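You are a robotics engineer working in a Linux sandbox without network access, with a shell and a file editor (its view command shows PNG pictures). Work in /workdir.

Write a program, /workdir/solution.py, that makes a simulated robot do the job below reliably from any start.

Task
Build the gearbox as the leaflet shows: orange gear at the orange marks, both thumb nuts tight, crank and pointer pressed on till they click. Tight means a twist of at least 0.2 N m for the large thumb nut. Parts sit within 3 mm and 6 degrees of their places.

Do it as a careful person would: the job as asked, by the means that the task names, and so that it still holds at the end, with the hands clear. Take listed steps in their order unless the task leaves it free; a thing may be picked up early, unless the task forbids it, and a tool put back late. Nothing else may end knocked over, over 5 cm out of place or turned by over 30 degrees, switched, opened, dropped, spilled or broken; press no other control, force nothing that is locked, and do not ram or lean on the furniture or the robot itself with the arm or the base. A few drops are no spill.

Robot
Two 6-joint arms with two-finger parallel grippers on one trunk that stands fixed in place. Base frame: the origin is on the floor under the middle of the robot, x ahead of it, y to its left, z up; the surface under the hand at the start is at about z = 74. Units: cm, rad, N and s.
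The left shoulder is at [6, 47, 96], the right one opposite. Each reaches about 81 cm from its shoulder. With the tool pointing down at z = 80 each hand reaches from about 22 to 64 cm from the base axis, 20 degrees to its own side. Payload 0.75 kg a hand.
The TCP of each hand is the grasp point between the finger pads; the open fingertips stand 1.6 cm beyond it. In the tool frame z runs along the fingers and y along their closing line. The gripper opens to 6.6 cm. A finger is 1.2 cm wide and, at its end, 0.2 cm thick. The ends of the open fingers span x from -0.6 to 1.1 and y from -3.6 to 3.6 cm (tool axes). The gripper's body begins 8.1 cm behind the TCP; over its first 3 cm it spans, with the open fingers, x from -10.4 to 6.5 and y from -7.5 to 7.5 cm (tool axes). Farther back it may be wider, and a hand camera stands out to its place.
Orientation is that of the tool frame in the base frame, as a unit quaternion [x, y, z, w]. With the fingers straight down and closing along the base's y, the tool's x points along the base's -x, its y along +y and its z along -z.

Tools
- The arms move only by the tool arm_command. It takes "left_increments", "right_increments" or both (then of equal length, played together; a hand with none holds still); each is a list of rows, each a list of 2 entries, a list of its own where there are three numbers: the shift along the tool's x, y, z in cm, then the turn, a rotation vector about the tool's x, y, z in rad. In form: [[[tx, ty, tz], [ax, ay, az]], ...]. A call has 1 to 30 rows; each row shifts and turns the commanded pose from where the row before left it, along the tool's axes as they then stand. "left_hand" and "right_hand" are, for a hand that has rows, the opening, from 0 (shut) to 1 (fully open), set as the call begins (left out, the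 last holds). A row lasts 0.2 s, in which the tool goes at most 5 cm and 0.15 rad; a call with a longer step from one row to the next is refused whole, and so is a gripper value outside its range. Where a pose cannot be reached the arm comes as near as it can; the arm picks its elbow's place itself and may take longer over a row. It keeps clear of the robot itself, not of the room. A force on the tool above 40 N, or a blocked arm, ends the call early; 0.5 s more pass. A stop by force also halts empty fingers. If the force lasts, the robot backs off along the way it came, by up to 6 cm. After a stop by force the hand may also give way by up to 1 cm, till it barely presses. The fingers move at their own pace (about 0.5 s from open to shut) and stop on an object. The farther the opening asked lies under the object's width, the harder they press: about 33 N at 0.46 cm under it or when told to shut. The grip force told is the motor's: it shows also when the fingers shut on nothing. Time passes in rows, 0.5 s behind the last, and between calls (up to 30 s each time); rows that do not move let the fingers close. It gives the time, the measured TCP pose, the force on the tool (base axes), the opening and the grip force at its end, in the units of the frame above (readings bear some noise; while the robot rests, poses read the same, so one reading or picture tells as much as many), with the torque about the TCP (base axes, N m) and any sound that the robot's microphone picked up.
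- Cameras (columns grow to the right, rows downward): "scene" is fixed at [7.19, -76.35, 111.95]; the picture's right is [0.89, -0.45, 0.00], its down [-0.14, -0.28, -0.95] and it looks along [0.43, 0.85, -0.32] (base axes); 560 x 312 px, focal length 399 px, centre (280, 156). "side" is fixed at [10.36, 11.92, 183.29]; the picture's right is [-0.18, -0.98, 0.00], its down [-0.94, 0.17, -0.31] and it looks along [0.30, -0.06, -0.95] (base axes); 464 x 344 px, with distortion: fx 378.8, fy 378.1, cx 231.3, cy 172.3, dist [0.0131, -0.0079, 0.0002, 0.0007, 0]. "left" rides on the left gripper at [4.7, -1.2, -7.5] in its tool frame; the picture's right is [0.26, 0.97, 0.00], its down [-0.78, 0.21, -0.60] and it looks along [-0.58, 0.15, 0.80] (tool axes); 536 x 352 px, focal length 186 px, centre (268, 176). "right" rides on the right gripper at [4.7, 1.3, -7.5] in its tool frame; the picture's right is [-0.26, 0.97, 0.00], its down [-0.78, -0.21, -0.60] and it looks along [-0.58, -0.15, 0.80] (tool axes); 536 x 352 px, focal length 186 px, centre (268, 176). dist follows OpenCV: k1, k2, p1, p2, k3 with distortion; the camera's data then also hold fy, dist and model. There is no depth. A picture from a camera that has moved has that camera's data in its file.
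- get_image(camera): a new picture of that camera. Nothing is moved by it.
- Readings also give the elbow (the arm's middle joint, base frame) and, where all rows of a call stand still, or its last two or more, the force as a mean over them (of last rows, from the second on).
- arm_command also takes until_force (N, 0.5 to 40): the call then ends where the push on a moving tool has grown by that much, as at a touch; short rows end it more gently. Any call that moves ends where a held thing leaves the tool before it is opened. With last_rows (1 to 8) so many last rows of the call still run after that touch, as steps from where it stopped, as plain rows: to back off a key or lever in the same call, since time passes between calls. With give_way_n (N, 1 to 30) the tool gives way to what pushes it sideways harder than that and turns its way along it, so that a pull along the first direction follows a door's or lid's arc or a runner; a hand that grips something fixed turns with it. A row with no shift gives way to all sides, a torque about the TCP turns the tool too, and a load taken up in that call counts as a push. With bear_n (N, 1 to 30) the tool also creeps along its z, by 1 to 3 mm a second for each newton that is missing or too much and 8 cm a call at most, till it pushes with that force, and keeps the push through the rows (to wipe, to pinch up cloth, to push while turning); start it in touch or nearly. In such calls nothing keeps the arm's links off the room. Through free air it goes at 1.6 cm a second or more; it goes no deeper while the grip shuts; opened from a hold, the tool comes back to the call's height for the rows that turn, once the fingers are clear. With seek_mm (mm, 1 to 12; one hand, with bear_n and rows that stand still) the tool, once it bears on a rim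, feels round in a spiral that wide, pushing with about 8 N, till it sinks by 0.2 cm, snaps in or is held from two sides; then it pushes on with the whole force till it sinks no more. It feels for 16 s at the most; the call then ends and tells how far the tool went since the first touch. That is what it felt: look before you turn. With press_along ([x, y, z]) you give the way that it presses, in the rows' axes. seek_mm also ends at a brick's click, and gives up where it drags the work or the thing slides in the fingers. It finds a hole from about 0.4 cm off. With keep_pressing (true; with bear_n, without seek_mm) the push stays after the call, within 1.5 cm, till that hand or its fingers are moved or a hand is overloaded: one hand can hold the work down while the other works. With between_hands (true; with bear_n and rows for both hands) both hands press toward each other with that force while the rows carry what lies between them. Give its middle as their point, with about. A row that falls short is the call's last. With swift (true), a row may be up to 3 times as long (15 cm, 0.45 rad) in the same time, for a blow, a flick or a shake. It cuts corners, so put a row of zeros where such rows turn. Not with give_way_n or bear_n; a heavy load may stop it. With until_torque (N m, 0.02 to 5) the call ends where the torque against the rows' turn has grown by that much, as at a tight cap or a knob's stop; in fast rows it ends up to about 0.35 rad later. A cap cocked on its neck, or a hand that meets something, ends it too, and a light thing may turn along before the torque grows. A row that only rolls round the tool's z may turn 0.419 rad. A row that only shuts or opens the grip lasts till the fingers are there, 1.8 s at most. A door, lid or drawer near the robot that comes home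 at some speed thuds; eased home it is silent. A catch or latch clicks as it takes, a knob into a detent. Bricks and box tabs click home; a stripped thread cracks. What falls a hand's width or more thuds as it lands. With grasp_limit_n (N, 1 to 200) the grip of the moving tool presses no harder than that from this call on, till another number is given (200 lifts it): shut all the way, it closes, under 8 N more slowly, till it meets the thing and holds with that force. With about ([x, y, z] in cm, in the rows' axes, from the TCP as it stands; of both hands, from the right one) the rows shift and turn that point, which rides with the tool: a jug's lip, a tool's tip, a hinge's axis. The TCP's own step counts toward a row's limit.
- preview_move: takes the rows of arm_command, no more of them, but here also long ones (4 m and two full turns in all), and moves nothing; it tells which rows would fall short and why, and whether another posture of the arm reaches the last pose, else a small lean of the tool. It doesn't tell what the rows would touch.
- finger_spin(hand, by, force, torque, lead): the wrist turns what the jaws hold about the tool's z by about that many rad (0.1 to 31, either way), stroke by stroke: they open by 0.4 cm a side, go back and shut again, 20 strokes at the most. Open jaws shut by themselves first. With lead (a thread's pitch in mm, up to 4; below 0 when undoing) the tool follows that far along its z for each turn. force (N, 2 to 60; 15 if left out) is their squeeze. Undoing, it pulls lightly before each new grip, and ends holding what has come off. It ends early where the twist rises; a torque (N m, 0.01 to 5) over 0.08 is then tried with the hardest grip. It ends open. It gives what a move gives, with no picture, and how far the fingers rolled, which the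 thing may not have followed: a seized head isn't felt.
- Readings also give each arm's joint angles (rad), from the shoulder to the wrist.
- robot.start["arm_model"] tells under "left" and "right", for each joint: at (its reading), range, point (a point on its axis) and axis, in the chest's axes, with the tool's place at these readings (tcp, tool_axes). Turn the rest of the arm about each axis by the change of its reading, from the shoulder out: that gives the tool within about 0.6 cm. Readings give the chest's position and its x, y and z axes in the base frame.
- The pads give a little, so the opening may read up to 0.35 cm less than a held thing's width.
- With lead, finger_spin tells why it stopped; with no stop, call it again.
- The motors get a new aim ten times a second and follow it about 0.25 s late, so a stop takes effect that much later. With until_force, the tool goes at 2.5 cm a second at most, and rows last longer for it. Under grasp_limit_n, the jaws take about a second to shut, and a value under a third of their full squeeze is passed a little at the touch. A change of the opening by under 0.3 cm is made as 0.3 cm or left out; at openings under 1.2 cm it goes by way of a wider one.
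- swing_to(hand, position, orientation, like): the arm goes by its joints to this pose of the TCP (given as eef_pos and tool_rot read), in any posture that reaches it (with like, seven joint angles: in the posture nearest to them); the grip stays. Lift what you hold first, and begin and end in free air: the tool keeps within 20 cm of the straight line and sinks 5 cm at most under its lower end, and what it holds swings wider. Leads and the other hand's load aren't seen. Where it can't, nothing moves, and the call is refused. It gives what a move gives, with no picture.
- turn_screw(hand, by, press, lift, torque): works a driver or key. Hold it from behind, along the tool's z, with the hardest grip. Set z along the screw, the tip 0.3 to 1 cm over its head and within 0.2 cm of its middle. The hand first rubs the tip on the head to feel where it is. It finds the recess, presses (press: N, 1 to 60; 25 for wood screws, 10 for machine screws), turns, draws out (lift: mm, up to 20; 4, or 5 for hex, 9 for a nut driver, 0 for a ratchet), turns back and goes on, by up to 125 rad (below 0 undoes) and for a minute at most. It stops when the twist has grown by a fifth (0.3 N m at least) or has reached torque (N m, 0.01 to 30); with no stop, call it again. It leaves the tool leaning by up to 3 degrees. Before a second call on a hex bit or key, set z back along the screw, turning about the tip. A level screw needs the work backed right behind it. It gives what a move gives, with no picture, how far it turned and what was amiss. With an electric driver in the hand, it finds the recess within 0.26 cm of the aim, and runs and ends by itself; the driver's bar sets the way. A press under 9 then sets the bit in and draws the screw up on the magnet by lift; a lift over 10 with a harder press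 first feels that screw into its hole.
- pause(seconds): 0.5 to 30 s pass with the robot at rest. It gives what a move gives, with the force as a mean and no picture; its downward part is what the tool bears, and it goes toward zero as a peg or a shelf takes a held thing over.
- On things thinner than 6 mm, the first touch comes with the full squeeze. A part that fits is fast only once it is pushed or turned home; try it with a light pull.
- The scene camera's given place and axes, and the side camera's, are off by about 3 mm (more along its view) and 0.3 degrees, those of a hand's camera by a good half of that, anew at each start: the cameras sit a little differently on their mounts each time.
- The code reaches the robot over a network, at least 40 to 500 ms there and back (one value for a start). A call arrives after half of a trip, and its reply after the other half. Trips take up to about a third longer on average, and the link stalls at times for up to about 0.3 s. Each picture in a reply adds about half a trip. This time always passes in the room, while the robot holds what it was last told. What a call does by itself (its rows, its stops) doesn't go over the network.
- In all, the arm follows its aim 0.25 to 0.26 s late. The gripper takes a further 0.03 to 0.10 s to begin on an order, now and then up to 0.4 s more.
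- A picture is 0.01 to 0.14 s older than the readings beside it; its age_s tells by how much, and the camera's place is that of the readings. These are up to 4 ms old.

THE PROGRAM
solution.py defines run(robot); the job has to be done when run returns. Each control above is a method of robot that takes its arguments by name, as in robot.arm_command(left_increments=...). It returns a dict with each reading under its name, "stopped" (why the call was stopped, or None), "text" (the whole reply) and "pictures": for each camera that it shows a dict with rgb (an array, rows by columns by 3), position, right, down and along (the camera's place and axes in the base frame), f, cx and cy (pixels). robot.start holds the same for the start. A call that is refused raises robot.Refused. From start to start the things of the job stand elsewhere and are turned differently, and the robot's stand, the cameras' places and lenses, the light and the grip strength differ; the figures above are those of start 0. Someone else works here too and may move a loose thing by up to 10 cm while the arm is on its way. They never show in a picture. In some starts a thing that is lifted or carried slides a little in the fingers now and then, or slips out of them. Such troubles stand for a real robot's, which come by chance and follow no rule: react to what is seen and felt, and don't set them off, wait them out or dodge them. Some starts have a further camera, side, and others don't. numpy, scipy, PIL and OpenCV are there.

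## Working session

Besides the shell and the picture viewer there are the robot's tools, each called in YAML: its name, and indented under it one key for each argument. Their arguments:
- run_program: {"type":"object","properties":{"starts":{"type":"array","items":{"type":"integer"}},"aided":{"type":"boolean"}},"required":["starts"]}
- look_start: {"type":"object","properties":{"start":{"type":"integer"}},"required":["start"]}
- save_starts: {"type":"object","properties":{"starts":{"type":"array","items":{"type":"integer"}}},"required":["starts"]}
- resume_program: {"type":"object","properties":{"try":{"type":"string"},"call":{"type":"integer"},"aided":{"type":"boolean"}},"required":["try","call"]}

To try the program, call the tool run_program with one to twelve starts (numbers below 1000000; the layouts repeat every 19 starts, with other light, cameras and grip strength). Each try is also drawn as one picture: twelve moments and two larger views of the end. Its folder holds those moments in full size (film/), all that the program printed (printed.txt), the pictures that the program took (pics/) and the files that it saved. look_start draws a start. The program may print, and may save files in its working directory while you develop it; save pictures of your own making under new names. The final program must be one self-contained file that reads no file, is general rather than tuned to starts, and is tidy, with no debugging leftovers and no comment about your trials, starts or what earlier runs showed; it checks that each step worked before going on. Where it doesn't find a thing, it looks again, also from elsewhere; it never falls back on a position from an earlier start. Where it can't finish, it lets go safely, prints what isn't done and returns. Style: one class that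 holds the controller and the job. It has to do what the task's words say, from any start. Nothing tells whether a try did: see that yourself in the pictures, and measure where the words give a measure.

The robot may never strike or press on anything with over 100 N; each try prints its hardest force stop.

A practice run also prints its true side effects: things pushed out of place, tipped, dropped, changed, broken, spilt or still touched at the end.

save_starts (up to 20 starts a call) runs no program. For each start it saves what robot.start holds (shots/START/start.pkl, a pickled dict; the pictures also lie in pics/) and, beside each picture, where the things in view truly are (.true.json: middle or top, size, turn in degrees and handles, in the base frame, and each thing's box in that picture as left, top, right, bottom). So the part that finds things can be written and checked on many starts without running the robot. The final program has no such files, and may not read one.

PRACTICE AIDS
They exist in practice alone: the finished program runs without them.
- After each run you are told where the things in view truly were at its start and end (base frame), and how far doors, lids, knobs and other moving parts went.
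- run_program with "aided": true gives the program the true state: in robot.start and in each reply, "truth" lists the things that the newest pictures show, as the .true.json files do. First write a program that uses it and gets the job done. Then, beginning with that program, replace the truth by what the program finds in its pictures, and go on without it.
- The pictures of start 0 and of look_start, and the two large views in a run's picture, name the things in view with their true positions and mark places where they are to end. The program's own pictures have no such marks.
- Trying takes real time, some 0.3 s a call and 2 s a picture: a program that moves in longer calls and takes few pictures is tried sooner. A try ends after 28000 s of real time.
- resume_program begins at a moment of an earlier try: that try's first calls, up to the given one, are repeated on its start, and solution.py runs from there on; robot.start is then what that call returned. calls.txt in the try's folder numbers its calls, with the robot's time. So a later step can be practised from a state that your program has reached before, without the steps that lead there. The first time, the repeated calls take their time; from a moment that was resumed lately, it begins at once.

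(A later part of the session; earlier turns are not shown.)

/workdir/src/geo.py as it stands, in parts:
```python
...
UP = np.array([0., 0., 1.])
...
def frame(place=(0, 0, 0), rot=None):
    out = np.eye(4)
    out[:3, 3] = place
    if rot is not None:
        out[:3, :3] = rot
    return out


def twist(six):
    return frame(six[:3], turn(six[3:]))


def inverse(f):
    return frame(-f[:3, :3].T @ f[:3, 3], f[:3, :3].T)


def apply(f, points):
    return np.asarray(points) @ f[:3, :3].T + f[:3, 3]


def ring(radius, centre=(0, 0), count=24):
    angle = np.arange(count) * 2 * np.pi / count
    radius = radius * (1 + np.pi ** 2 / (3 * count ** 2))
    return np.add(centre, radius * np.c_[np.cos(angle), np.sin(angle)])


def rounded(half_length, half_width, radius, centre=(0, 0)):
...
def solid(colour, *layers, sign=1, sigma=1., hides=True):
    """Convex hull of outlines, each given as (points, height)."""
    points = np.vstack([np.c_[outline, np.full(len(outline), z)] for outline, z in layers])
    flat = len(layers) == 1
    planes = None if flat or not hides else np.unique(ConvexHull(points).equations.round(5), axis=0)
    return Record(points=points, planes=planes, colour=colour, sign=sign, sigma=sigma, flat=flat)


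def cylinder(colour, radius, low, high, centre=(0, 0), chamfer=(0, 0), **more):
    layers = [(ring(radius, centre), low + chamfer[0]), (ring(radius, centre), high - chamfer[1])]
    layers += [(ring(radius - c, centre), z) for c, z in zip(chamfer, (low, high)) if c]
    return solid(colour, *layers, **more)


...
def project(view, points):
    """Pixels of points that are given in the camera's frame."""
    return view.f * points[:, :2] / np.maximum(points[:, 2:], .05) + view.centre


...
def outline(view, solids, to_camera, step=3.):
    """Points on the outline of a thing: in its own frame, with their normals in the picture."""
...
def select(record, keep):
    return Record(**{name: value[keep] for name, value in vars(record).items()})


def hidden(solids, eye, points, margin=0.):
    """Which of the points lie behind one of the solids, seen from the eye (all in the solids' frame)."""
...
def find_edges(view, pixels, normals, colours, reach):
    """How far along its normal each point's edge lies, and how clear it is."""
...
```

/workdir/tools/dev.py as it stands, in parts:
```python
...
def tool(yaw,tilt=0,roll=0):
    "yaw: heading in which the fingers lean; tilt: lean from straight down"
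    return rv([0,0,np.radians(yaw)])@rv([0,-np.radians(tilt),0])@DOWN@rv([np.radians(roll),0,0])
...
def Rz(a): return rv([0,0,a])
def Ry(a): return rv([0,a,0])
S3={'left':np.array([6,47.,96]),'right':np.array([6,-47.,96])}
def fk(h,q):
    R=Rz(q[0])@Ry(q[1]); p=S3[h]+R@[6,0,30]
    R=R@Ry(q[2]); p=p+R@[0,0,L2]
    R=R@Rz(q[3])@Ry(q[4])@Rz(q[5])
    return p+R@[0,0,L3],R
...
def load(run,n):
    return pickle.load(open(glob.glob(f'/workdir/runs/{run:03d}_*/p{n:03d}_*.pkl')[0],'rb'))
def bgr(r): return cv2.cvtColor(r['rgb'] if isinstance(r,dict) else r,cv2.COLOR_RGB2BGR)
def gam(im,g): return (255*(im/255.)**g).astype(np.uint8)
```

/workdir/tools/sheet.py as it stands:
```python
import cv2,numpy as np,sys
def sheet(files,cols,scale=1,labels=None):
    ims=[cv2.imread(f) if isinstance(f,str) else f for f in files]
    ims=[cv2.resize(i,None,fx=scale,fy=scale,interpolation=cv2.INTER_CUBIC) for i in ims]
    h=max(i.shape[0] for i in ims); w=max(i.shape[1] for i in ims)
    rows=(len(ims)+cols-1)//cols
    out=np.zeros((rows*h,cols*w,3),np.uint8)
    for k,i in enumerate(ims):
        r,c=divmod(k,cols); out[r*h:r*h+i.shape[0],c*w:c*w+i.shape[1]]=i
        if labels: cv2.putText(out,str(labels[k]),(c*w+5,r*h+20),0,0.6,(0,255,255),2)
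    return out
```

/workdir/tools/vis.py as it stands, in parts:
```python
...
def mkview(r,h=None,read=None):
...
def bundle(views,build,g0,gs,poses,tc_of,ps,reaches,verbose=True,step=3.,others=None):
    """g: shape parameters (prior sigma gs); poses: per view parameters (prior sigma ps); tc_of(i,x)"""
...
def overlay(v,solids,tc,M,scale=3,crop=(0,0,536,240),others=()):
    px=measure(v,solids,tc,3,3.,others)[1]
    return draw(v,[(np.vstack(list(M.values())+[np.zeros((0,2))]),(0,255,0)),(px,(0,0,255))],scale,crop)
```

View /workdir/view/a.png

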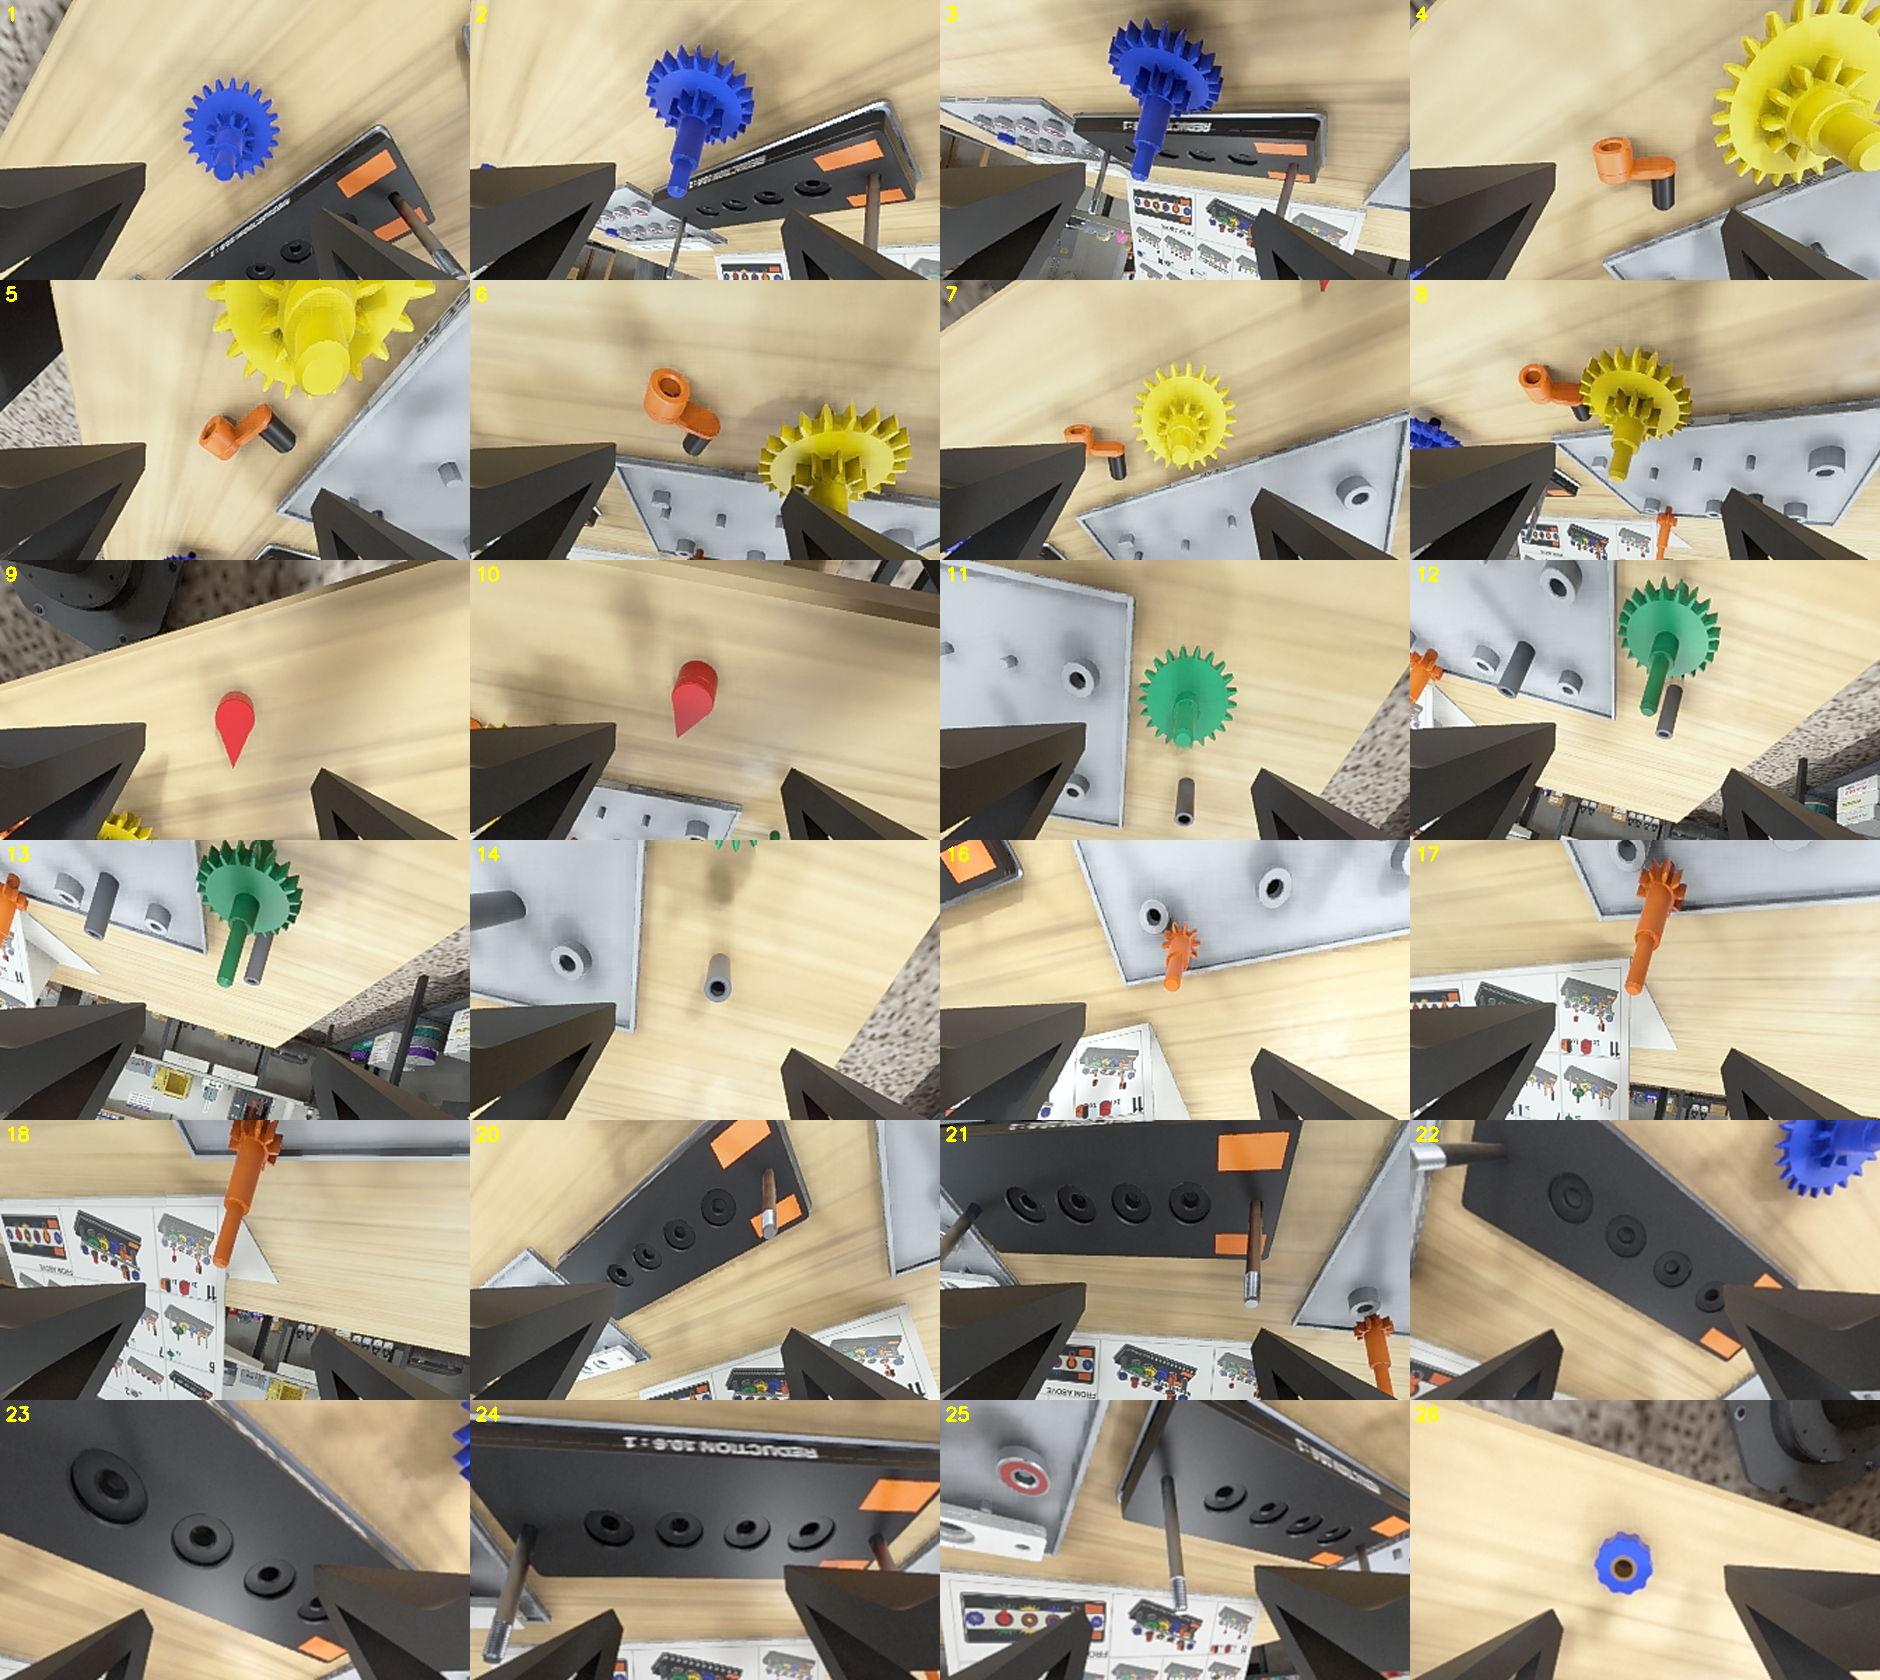

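```bash
cd /workdir; cat > /tmp/v.py <<'E'
import sys; sys.path.insert(0,'tools')
from vis import *
ims=[]
for s,ns in ((9,(1,2,3,15,16,23)),(12,(1,2,3,15,16,23))):
    for n in ns:
        r=pickle.load(open(glob.glob(f'runs/006_start{s}/p{n:03d}*')[0],'rb')); ims.append(gam(bgr(r),.75)[:230])
print([t for t in r['truth'] if 'base' in t['name']])
cv2.imwrite('view/a.png',sheet(ims,3,1.15))
E
python /tmp/v.py
```

```text
[{'name': 'gearbox base', 'centre': [52.0, 5.0, 79.0], 'size': [24.0, 9.0, 9.9], 'yaw': -90.0, 'tilt': 0, 'foot_top_z': [74.0, 83.9]}]
```

View /workdir/view/a.png

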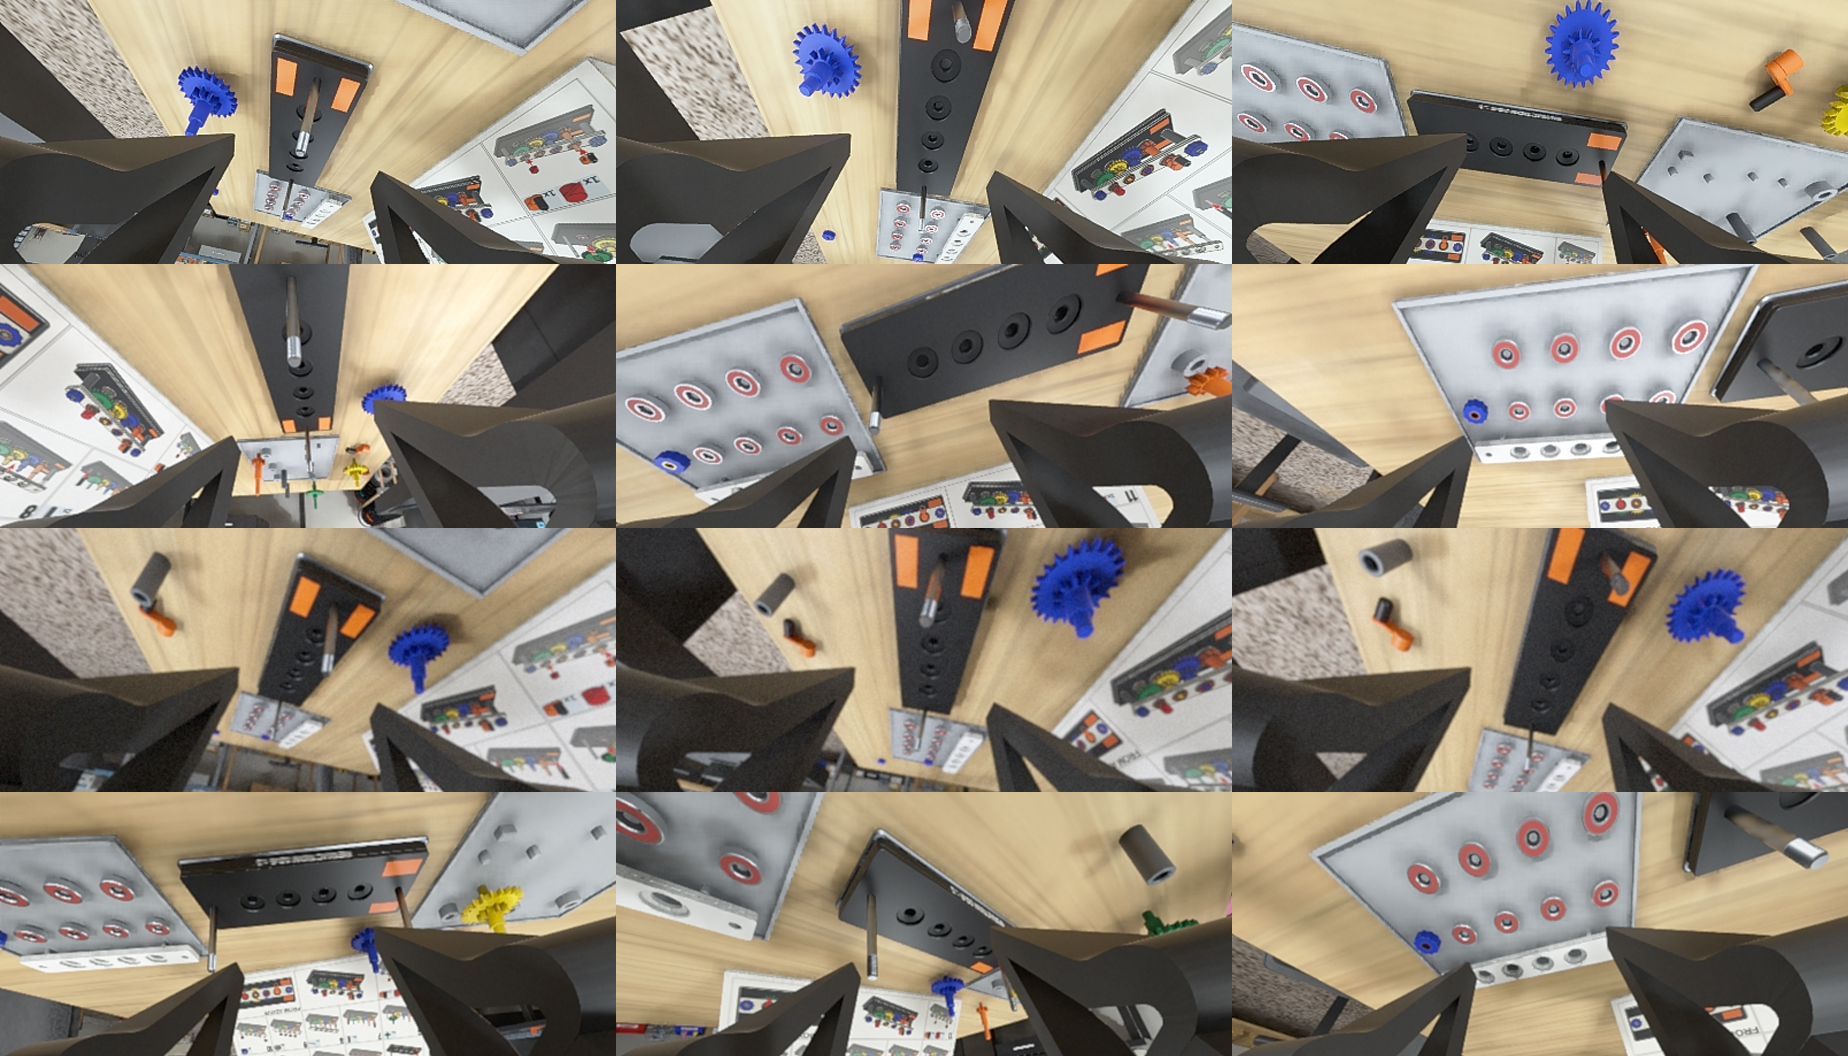

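```bash
cd /workdir; cat > /tmp/v.py <<'E'
import sys; sys.path.insert(0,'tools')
from vis import *
a=gam(bgr(load(4,3)),.6)[50:140,260:400]; b=gam(bgr(load(4,2)),.6)[50:140,280:420]; c=gam(bgr(load(4,25)),.6)[0:90,120:260]; d=gam(bgr(load(4,23)),.6)[20:110,130:270]
cv2.imwrite('view/a.png',sheet([a,b,c,d],2,5))
E
python /tmp/v.py
```

```text
(no output)
```

View /workdir/view/a.png

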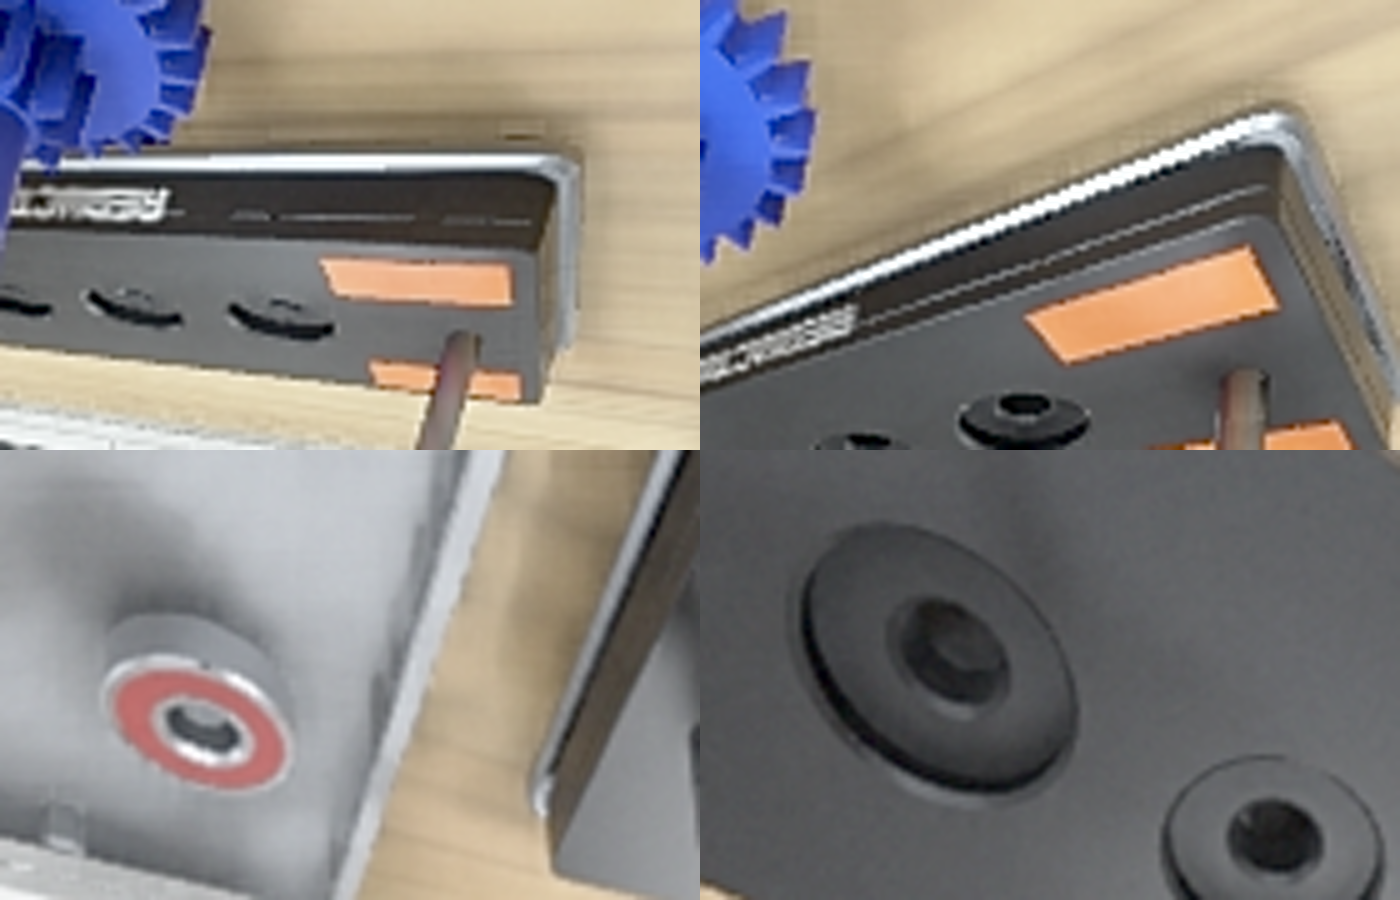

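```bash
cd /workdir; cat > /tmp/base.py <<'E'
import sys; sys.path.insert(0,'tools')
from vis import *
def rect(a0,a1,b0,b1): return np.array([[a0,b0],[a1,b0],[a1,b1],[a0,b1]])
def tpose(t,z=74):
    return frame([*t['centre'][:2],z],Rz(np.radians(t['yaw'])))
def build(g,i):
    L,W,r,top,low,a0,a1,b0,b1,Ll,Wl=g
    return [solid('dark',(rounded(L,W,r),top),(rounded(Ll,Wl,r),low)),solid('orange',(rect(a0,a1,b0,b1),top)),solid('orange',(rect(a0,a1,-b1,-b0),top)),
      cylinder(None,.45,top,9.9,(10.2,0)),cylinder(None,.45,top,9.9,(-10.2,0))]
if __name__=='__main__':
  out={}
  for s in (9,0,3,12):
    recs=[pickle.load(open(f,'rb')) for f in sorted(glob.glob(f'runs/006_start{s}/p0*'))]
    st=pickle.load(open(f'shots/{s}/start.pkl','rb'))
    V=[mkview(r) for r in recs[:22]]
    for v in V: v.maps={k:v.maps[k] for k in('dark','orange')}
    t=[t for t in recs[0]['truth'] if 'base' in t['name']][0]; B=tpose(t); print(t)
    tc=lambda i,x: inverse(V[i].tool@twist(x)@V[i].mount)@B
    g0=[11.7,4.2,.4,2.15,.4,-11.2,-7.75,2,3.7,11.7,4.2]
    g,X,M,R,sd=bundle(V,build,g0,[0]*11,[np.zeros(6)]*22,tc,[.5]*3+[.05]*3,[30,24,18,14,10,8],verbose=False)
    X0=X
    tc2=lambda i,x: inverse(V[i].tool@twist(X0[i])@twist(x)@V[i].mount)@B
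    g,X,M,R,sd=bundle(V,build,g0,[.001,.3,.01,.001,.3,.3,.3,.3,.3,.2,.2],[np.zeros(6)]*22,tc2,[.5]*3+[.05]*3,[8,5,4,3],verbose=False)
    print(g); print(sd[:11])
    print([(len(r),np.median(np.abs(r)).round(2).item()) for r in R])
    if s==12: cv2.imwrite('view/a.png',sheet([overlay(V[i],build(g,i),tc2(i,X[i]),M[i],1.5,(60,0,476,220)) for i in range(0,22,2)],3))
E
time python /tmp/base.py
```

```text
{'name': 'gearbox base', 'centre': [45.4, -6.2, 79.0], 'size': [24.0, 9.0, 9.9], 'yaw': -87.0, 'tilt': 0, 'foot_top_z': [74.0, 83.9]}
[ 11.7     4.172   0.401   2.15    0.456 -11.204  -7.797   1.993   3.634  11.667   4.26 ]
[0.001 0.013 0.01  0.001 0.042 0.014 0.016 0.009 0.013 0.025 0.018]
[(179, 0.12), (186, 0.11), (160, 0.13), (195, 0.24), (187, 0.14), (235, 0.23), (181, 0.18), (216, 0.14), (206, 0.19), (182, 0.18), (219, 0.12), (185, 0.23), (224, 0.17), (236, 0.26), (131, 0.07), (206, 0.17), (173, 0.07), (179, 0.09), (187, 0.1), (146, 0.26), (143, 0.07), (169, 0.28)]
{'name': 'gearbox base', 'centre': [43.4, 4.3, 79.0], 'size': [24.0, 9.0, 9.9], 'yaw': -82.0, 'tilt': 0, 'foot_top_z': [74.0, 83.9]}
[ 11.7     4.175   0.402   2.15    0.64  -11.333  -7.792   1.958   3.704  11.92    4.34 ]
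[0.001 0.012 0.01  0.001 0.04  0.019 0.02  0.01  0.013 0.025 0.016]
[(183, 0.15), (169, 0.43), (182, 0.14), (188, 0.2), (175, 0.16), (256, 0.14), (238, 0.52), (206, 0.11), (190, 0.13), (156, 0.17), (241, 0.1), (161, 0.08), (195, 0.35), (178, 0.23), (152, 0.05), (136, 0.14), (145, 0.1), (197, 0.09), (190, 0.09), (131, 0.1), (121, 0.07), (161, 0.11)]
{'name': 'gearbox base', 'centre': [48.7, 4.9, 79.0], 'size': [24.0, 9.0, 9.9], 'yaw': -109.0, 'tilt': 0, 'foot_top_z': [74.0, 83.9]}
[ 11.7     4.153   0.401   2.15    0.43  -11.619  -7.829   1.947   3.723  12.057   4.307]
[0.001 0.014 0.01  0.001 0.044 0.025 0.021 0.01  0.014 0.024 0.016]
[(170, 0.27), (195, 0.34), (214, 0.32), (178, 0.3), (199, 0.21), (205, 0.18), (237, 0.73), (201, 0.14), (198, 0.35), (162, 0.19), (209, 0.15), (193, 0.21), (188, 0.22), (185, 0.28), (145, 0.15), (126, 0.23), (149, 0.13), (176, 0.18), (129, 0.16), (132, 0.1), (244, 0.28), (161, 0.1)]
{'name': 'gearbox base', 'centre': [52.0, 5.0, 79.0], 'size': [24.0, 9.0, 9.9], 'yaw': -90.0, 'tilt': 0, 'foot_top_z': [74.0, 83.9]}
[ 11.7     4.194   0.4     2.15    0.567 -11.367  -7.792   1.968   3.716  11.855   4.288]
[0.001 0.013 0.01  0.001 0.036 0.022 0.02  0.01  0.014 0.026 0.017]
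[(177, 0.21), (203, 0.12), (219, 0.24), (163, 0.29), (191, 0.14), (236, 0.23), (227, 0.48), (224, 0.16), (139, 0.18), (223, 0.19), (191, 0.13), (174, 0.57), (178, 0.23), (175, 0.11), (176, 0.14), (132, 0.13), (111, 0.48), (143, 0.17), (141, 0.05), (154, 0.13), (160, 0.09), (184, 0.11)]
real	0m10.159s
user	0m10.643s
sys	0m0.431s
```

View /workdir/view/a.png

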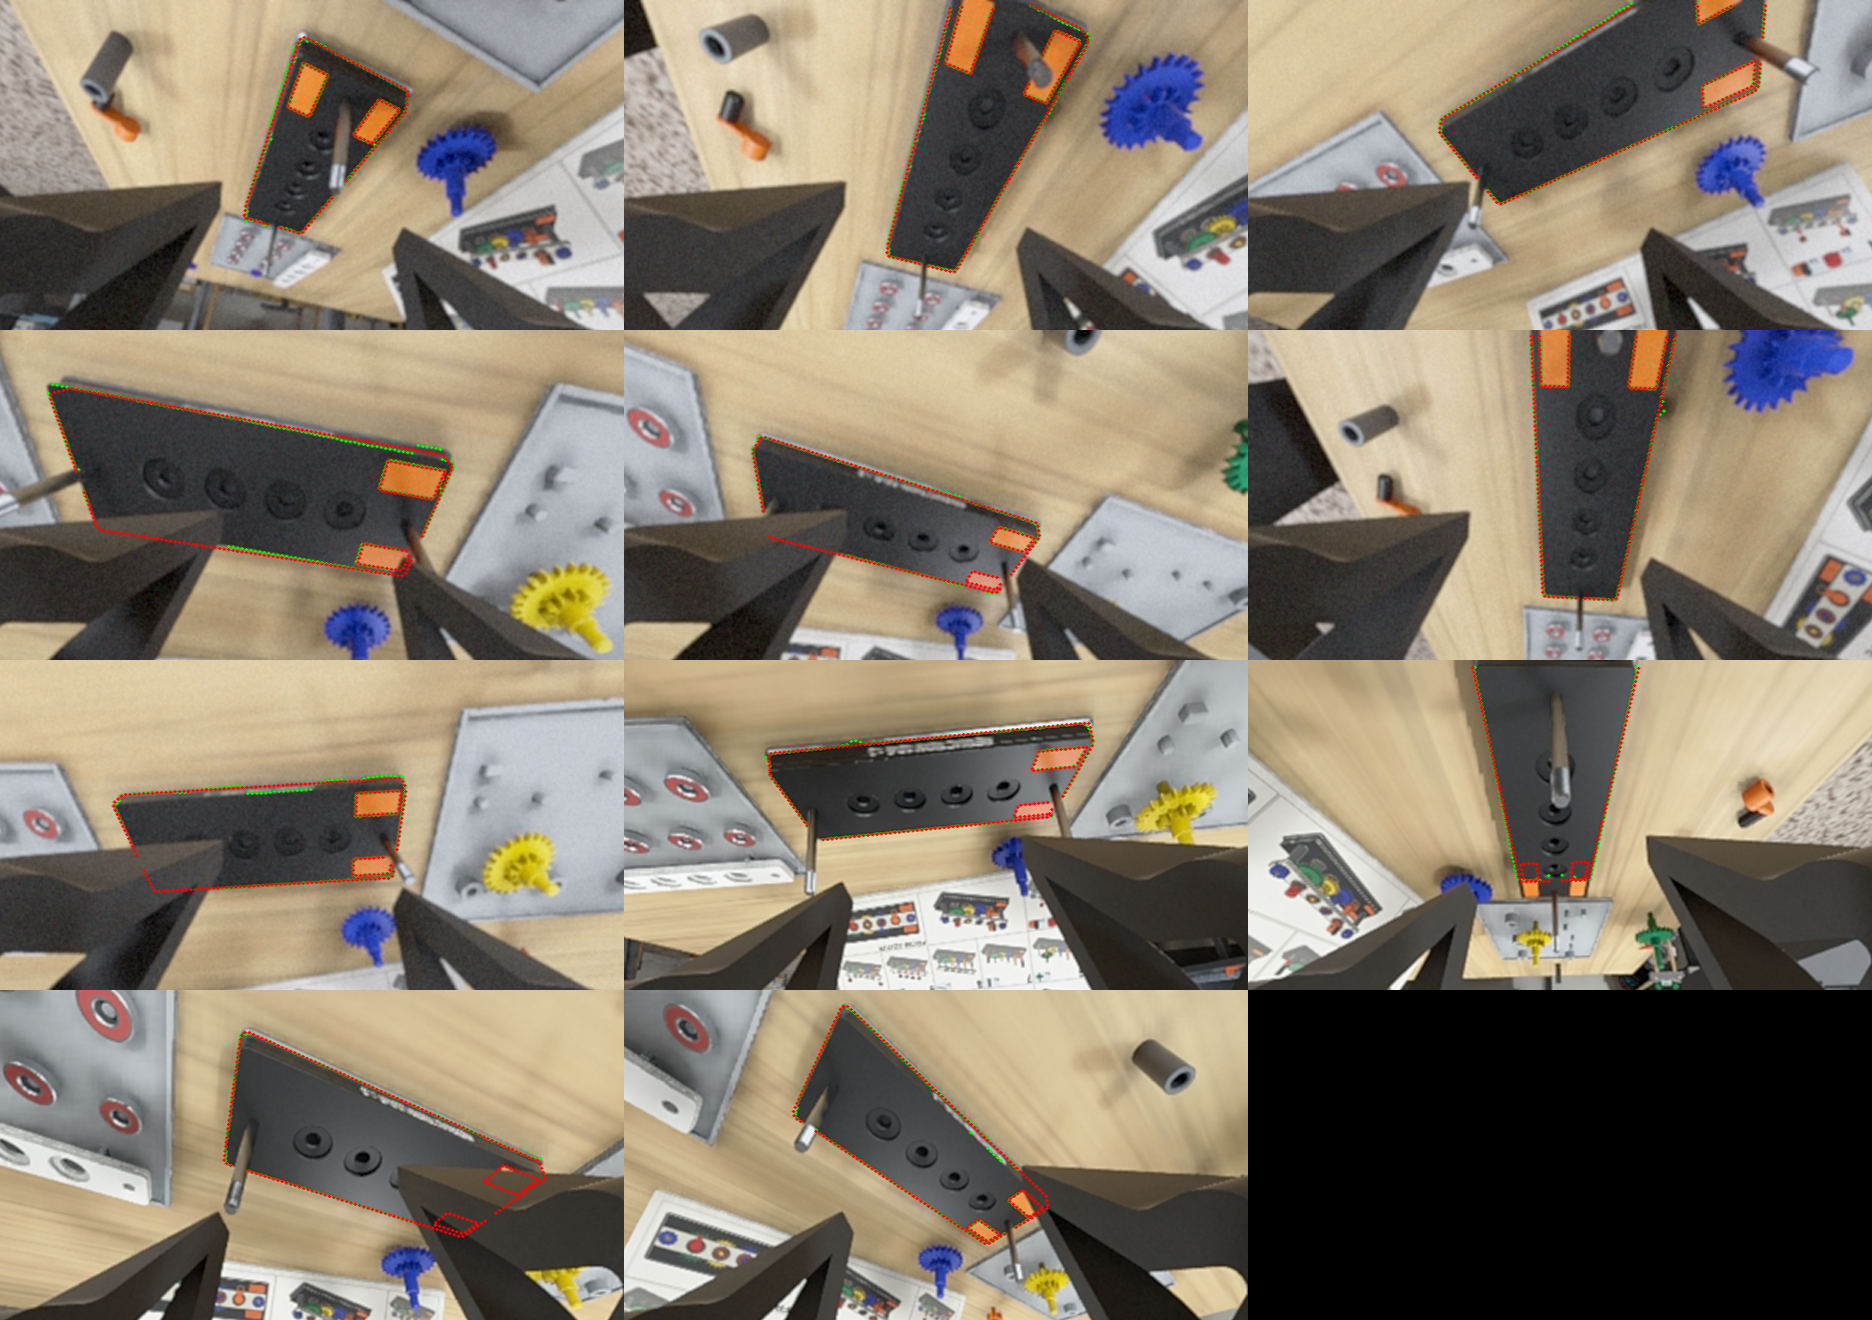

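```bash
cd /workdir; cat > /tmp/arm.py <<'E'
import sys; sys.path.insert(0,'tools')
from vis import *
def rect(a0,a1,b0,b1): return np.array([[a0,b0],[a1,b0],[a1,b1],[a0,b1]])
def tpose(t,z=74): return frame([*t['centre'][:2],z],Rz(np.radians(t['yaw'])))
def base(L=11.7,W=4.18,top=2.15):
    return [solid('dark',(rounded(L,W,.4),top),(rounded(L+.05,W+.08,.4),.45)),solid('dark',(rect(-11.22,-7.8,1.98,3.66),top),sign=-1),solid('dark',(rect(-11.22,-7.8,-3.66,-1.98),top),sign=-1),
      cylinder(None,.45,top,9.9,(10.2,0)),cylinder(None,.45,top,9.9,(-10.2,0))]
def bearing(ro=1.1,ri=.66): return [solid('seal',(ring(ro),.8)),solid('seal',(ring(ri),.8),sign=-1)]
def joints(h,q):
    "world twist (v at origin, w) of each joint"
    R=Rz(q[0]); ax=[UP,R[:,1]]; pt=[S3[h]]*2; R=R@Ry(q[1]); p=S3[h]+R@[6,0,30]; ax.append(R[:,1]); pt.append(p)
    R=R@Ry(q[2]); p=p+R@[0,0,30]; ax.append(R[:,2]); R=R@Rz(q[3]); ax.append(R[:,1]); R=R@Ry(q[4]); ax.append(R[:,2]); pt+=[p]*3
    return np.array(ax),np.array(pt)
def torques(h,q):
    ax,pt=joints(h,q); p,R=fk(h,q); m=[(pt[1]+pt[2])/2,(pt[2]+pt[3])/2,pt[3]+R[:,2]*10]; w=[.8,.9,.8]
    first=[0,0,1,2,2,2]
    return np.array([sum(np.cross((m[k]-pt[j])/100,[0,0,-9.81*w[k]])@ax[j] for k in range(first[j],3)) for j in range(6)])
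def truetool(v,dq):
    a=frame(*fk(v.hand,v.q+dq)); b=frame(*fk(v.hand,v.q)); return a@inverse(b)@v.tool
def rows(v,so,T,cam,reach):
    tc=inverse(cam)@T; o=outline(v,so,tc)
    if not len(o.points): return None
    o=select(o,~hidden(so,inverse(tc)[:3,3],o.points,-.02))
    if not len(o.points): return None
    px=project(v,apply(tc,o.points)); d,c=find_edges(v,px,o.normals,o.colours,reach); ok=c>.15
    sig=np.where((o.points[:,2]<2)&(len(so)>2),3.,1.)
    return o.points[ok],o.normals[ok],(px+d[:,None]*o.normals)[ok],sig[ok]
if __name__=='__main__':
  OUT={}
  for s in (9,0,3,12):
    recs=[pickle.load(open(f,'rb')) for f in sorted(glob.glob(f'runs/006_start{s}/p0*'))]
    TR={}
    for r in recs:
        for t in r['truth']:
            if 'base' in t['name'] or 'red' in t['name']: TR[tuple(t['centre'])]=t
    things=[(base(),tpose(t)) if 'base' in t['name'] else (bearing(),tpose(t,74.9)) for t in TR.values()]
    V=[mkview(r) for r in recs]
    for v in V: v.maps={k:v.maps[k] for k in('dark','seal')}
    for h in('left','right'):
        W=[v for v in V if v.hand==h]; dq=np.zeros(6); X=[np.zeros(6) for v in W]
        for reach in (30,24,18,14,10,8,6,4,3):
            M=[[(T,rows(v,so,T,truetool(v,dq)@twist(x)@v.mount,reach)) for so,T in things if len(so)>2 or reach<15] for v,x in zip(W,X)]
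            def res(i,dq,x):
                c=inverse(truetool(W[i],dq)@twist(x)@W[i].mount)
                return np.concatenate([((project(W[i],apply(c@T,m[0]))-m[2])*m[1]).sum(1)/m[3] for T,m in M[i] if m is not None]+[np.zeros(0)])
            for it in range(2):
                n=len(W); H=np.zeros((6+6*n,)*2); b=np.zeros(6+6*n); H[:6,:6]=np.eye(6)/.04**2; b[:6]=-dq/.04**2; ps=np.array([.3]*3+[.015]*3)
                for i in range(n):
                    r=res(i,dq,X[i]); E=np.eye(6)*1e-5
                    J=np.array([res(i,dq+e,X[i])-r for e in E]+[res(i,dq,X[i]+e)-r for e in E]).T/1e-5
                    c=max(.5,reach/5); w=.25/(c*c+r*r); ix=np.r_[0:6,6+6*i:12+6*i]
                    H[np.ix_(ix,ix)]+=J.T@(J*w[:,None]); b[ix]-=J.T@(w*r); H[ix[6:],ix[6:]]+=1/ps**2; b[ix[6:]]-=X[i]/ps**2
                    W[i].info=J[:,6:].T@(J[:,6:]*w[:,None]); W[i].med=np.median(np.abs(r)); W[i].n=len(r)
                d=np.linalg.solve(H,b); dq+=d[:6]
                for i in range(n): X[i]+=d[6+6*i:12+6*i]
        print(s,h,'dq mrad',(dq*1e3).round(0),'X mean',np.mean(X,0)*[1,1,1,1e3,1e3,1e3],'sd',np.std(X,0)*[1,1,1,1e3,1e3,1e3],'med',np.max([v.med for v in W]).round(2))
        OUT[s,h]=[Record(hand=h,q=v.q,tool=v.tool,true=truetool(v,dq)@twist(x),info=v.info,med=v.med,n=v.n) for v,x in zip(W,X)]
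  pickle.dump(OUT,open('/tmp/armfit.pkl','wb'))
E
time python /tmp/arm.py
```

```text
9 left dq mrad [ 14.   4. -10. -25.  15. -49.] X mean [-0.021  0.04   0.024 -1.528 -4.354 -0.487] sd [0.088 0.06  0.069 4.003 2.737 1.364] med 0.37
9 right dq mrad [  -3.    9.   -8.   -1.   16. -103.] X mean [-0.028  0.039  0.029 -1.427 -2.45  -0.802] sd [0.09  0.081 0.098 1.88  3.149 2.047] med 0.65
0 left dq mrad [ 13. -12.   3. -41.   5. -28.] X mean [ 0.055 -0.01  -0.026 -1.597  1.444 -0.277] sd [0.046 0.107 0.111 4.244 4.982 3.113] med 0.49
0 right dq mrad [ -8. -14.  11.  21.  -2.  -1.] X mean [ 0.087 -0.026 -0.061 -0.94   0.135 -0.006] sd [0.171 0.103 0.092 3.347 4.377 3.782] med 0.61
3 left dq mrad [-12.   9. -21.  38.  19.  30.] X mean [-0.037 -0.04  -0.014 -2.873 -2.495  0.304] sd [0.089 0.074 0.066 5.498 3.204 3.442] med 0.46
3 right dq mrad [-12.   7.  -7.  29.   6. -11.] X mean [-0.041 -0.018  0.021 -1.821 -2.321 -0.083] sd [0.08  0.093 0.111 3.293 6.015 3.479] med 0.71
12 left dq mrad [  9.   3. -12. -12.  34.  15.] X mean [ 0.081 -0.055 -0.042 -3.936  3.166  0.153] sd [0.09  0.127 0.062 4.408 4.777 1.724] med 0.52
12 right dq mrad [ 27.  -1.  -1. -68.  -8. -38.] X mean [-0.037  0.021  0.006 -2.004  2.475 -0.29 ] sd [0.105 0.081 0.077 4.528 4.795 3.363] med 0.66
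numpy/_core/fromnumeric.py:3860: RuntimeWarning: Mean of empty slice.
  return _methods._mean(a, axis=axis, dtype=dtype,
numpy/_core/_methods.py:144: RuntimeWarning: invalid value encountered in scalar divide
  ret = ret.dtype.type(ret / rcount)

real	0m12.327s
user	0m11.951s
sys	0m0.458s
```

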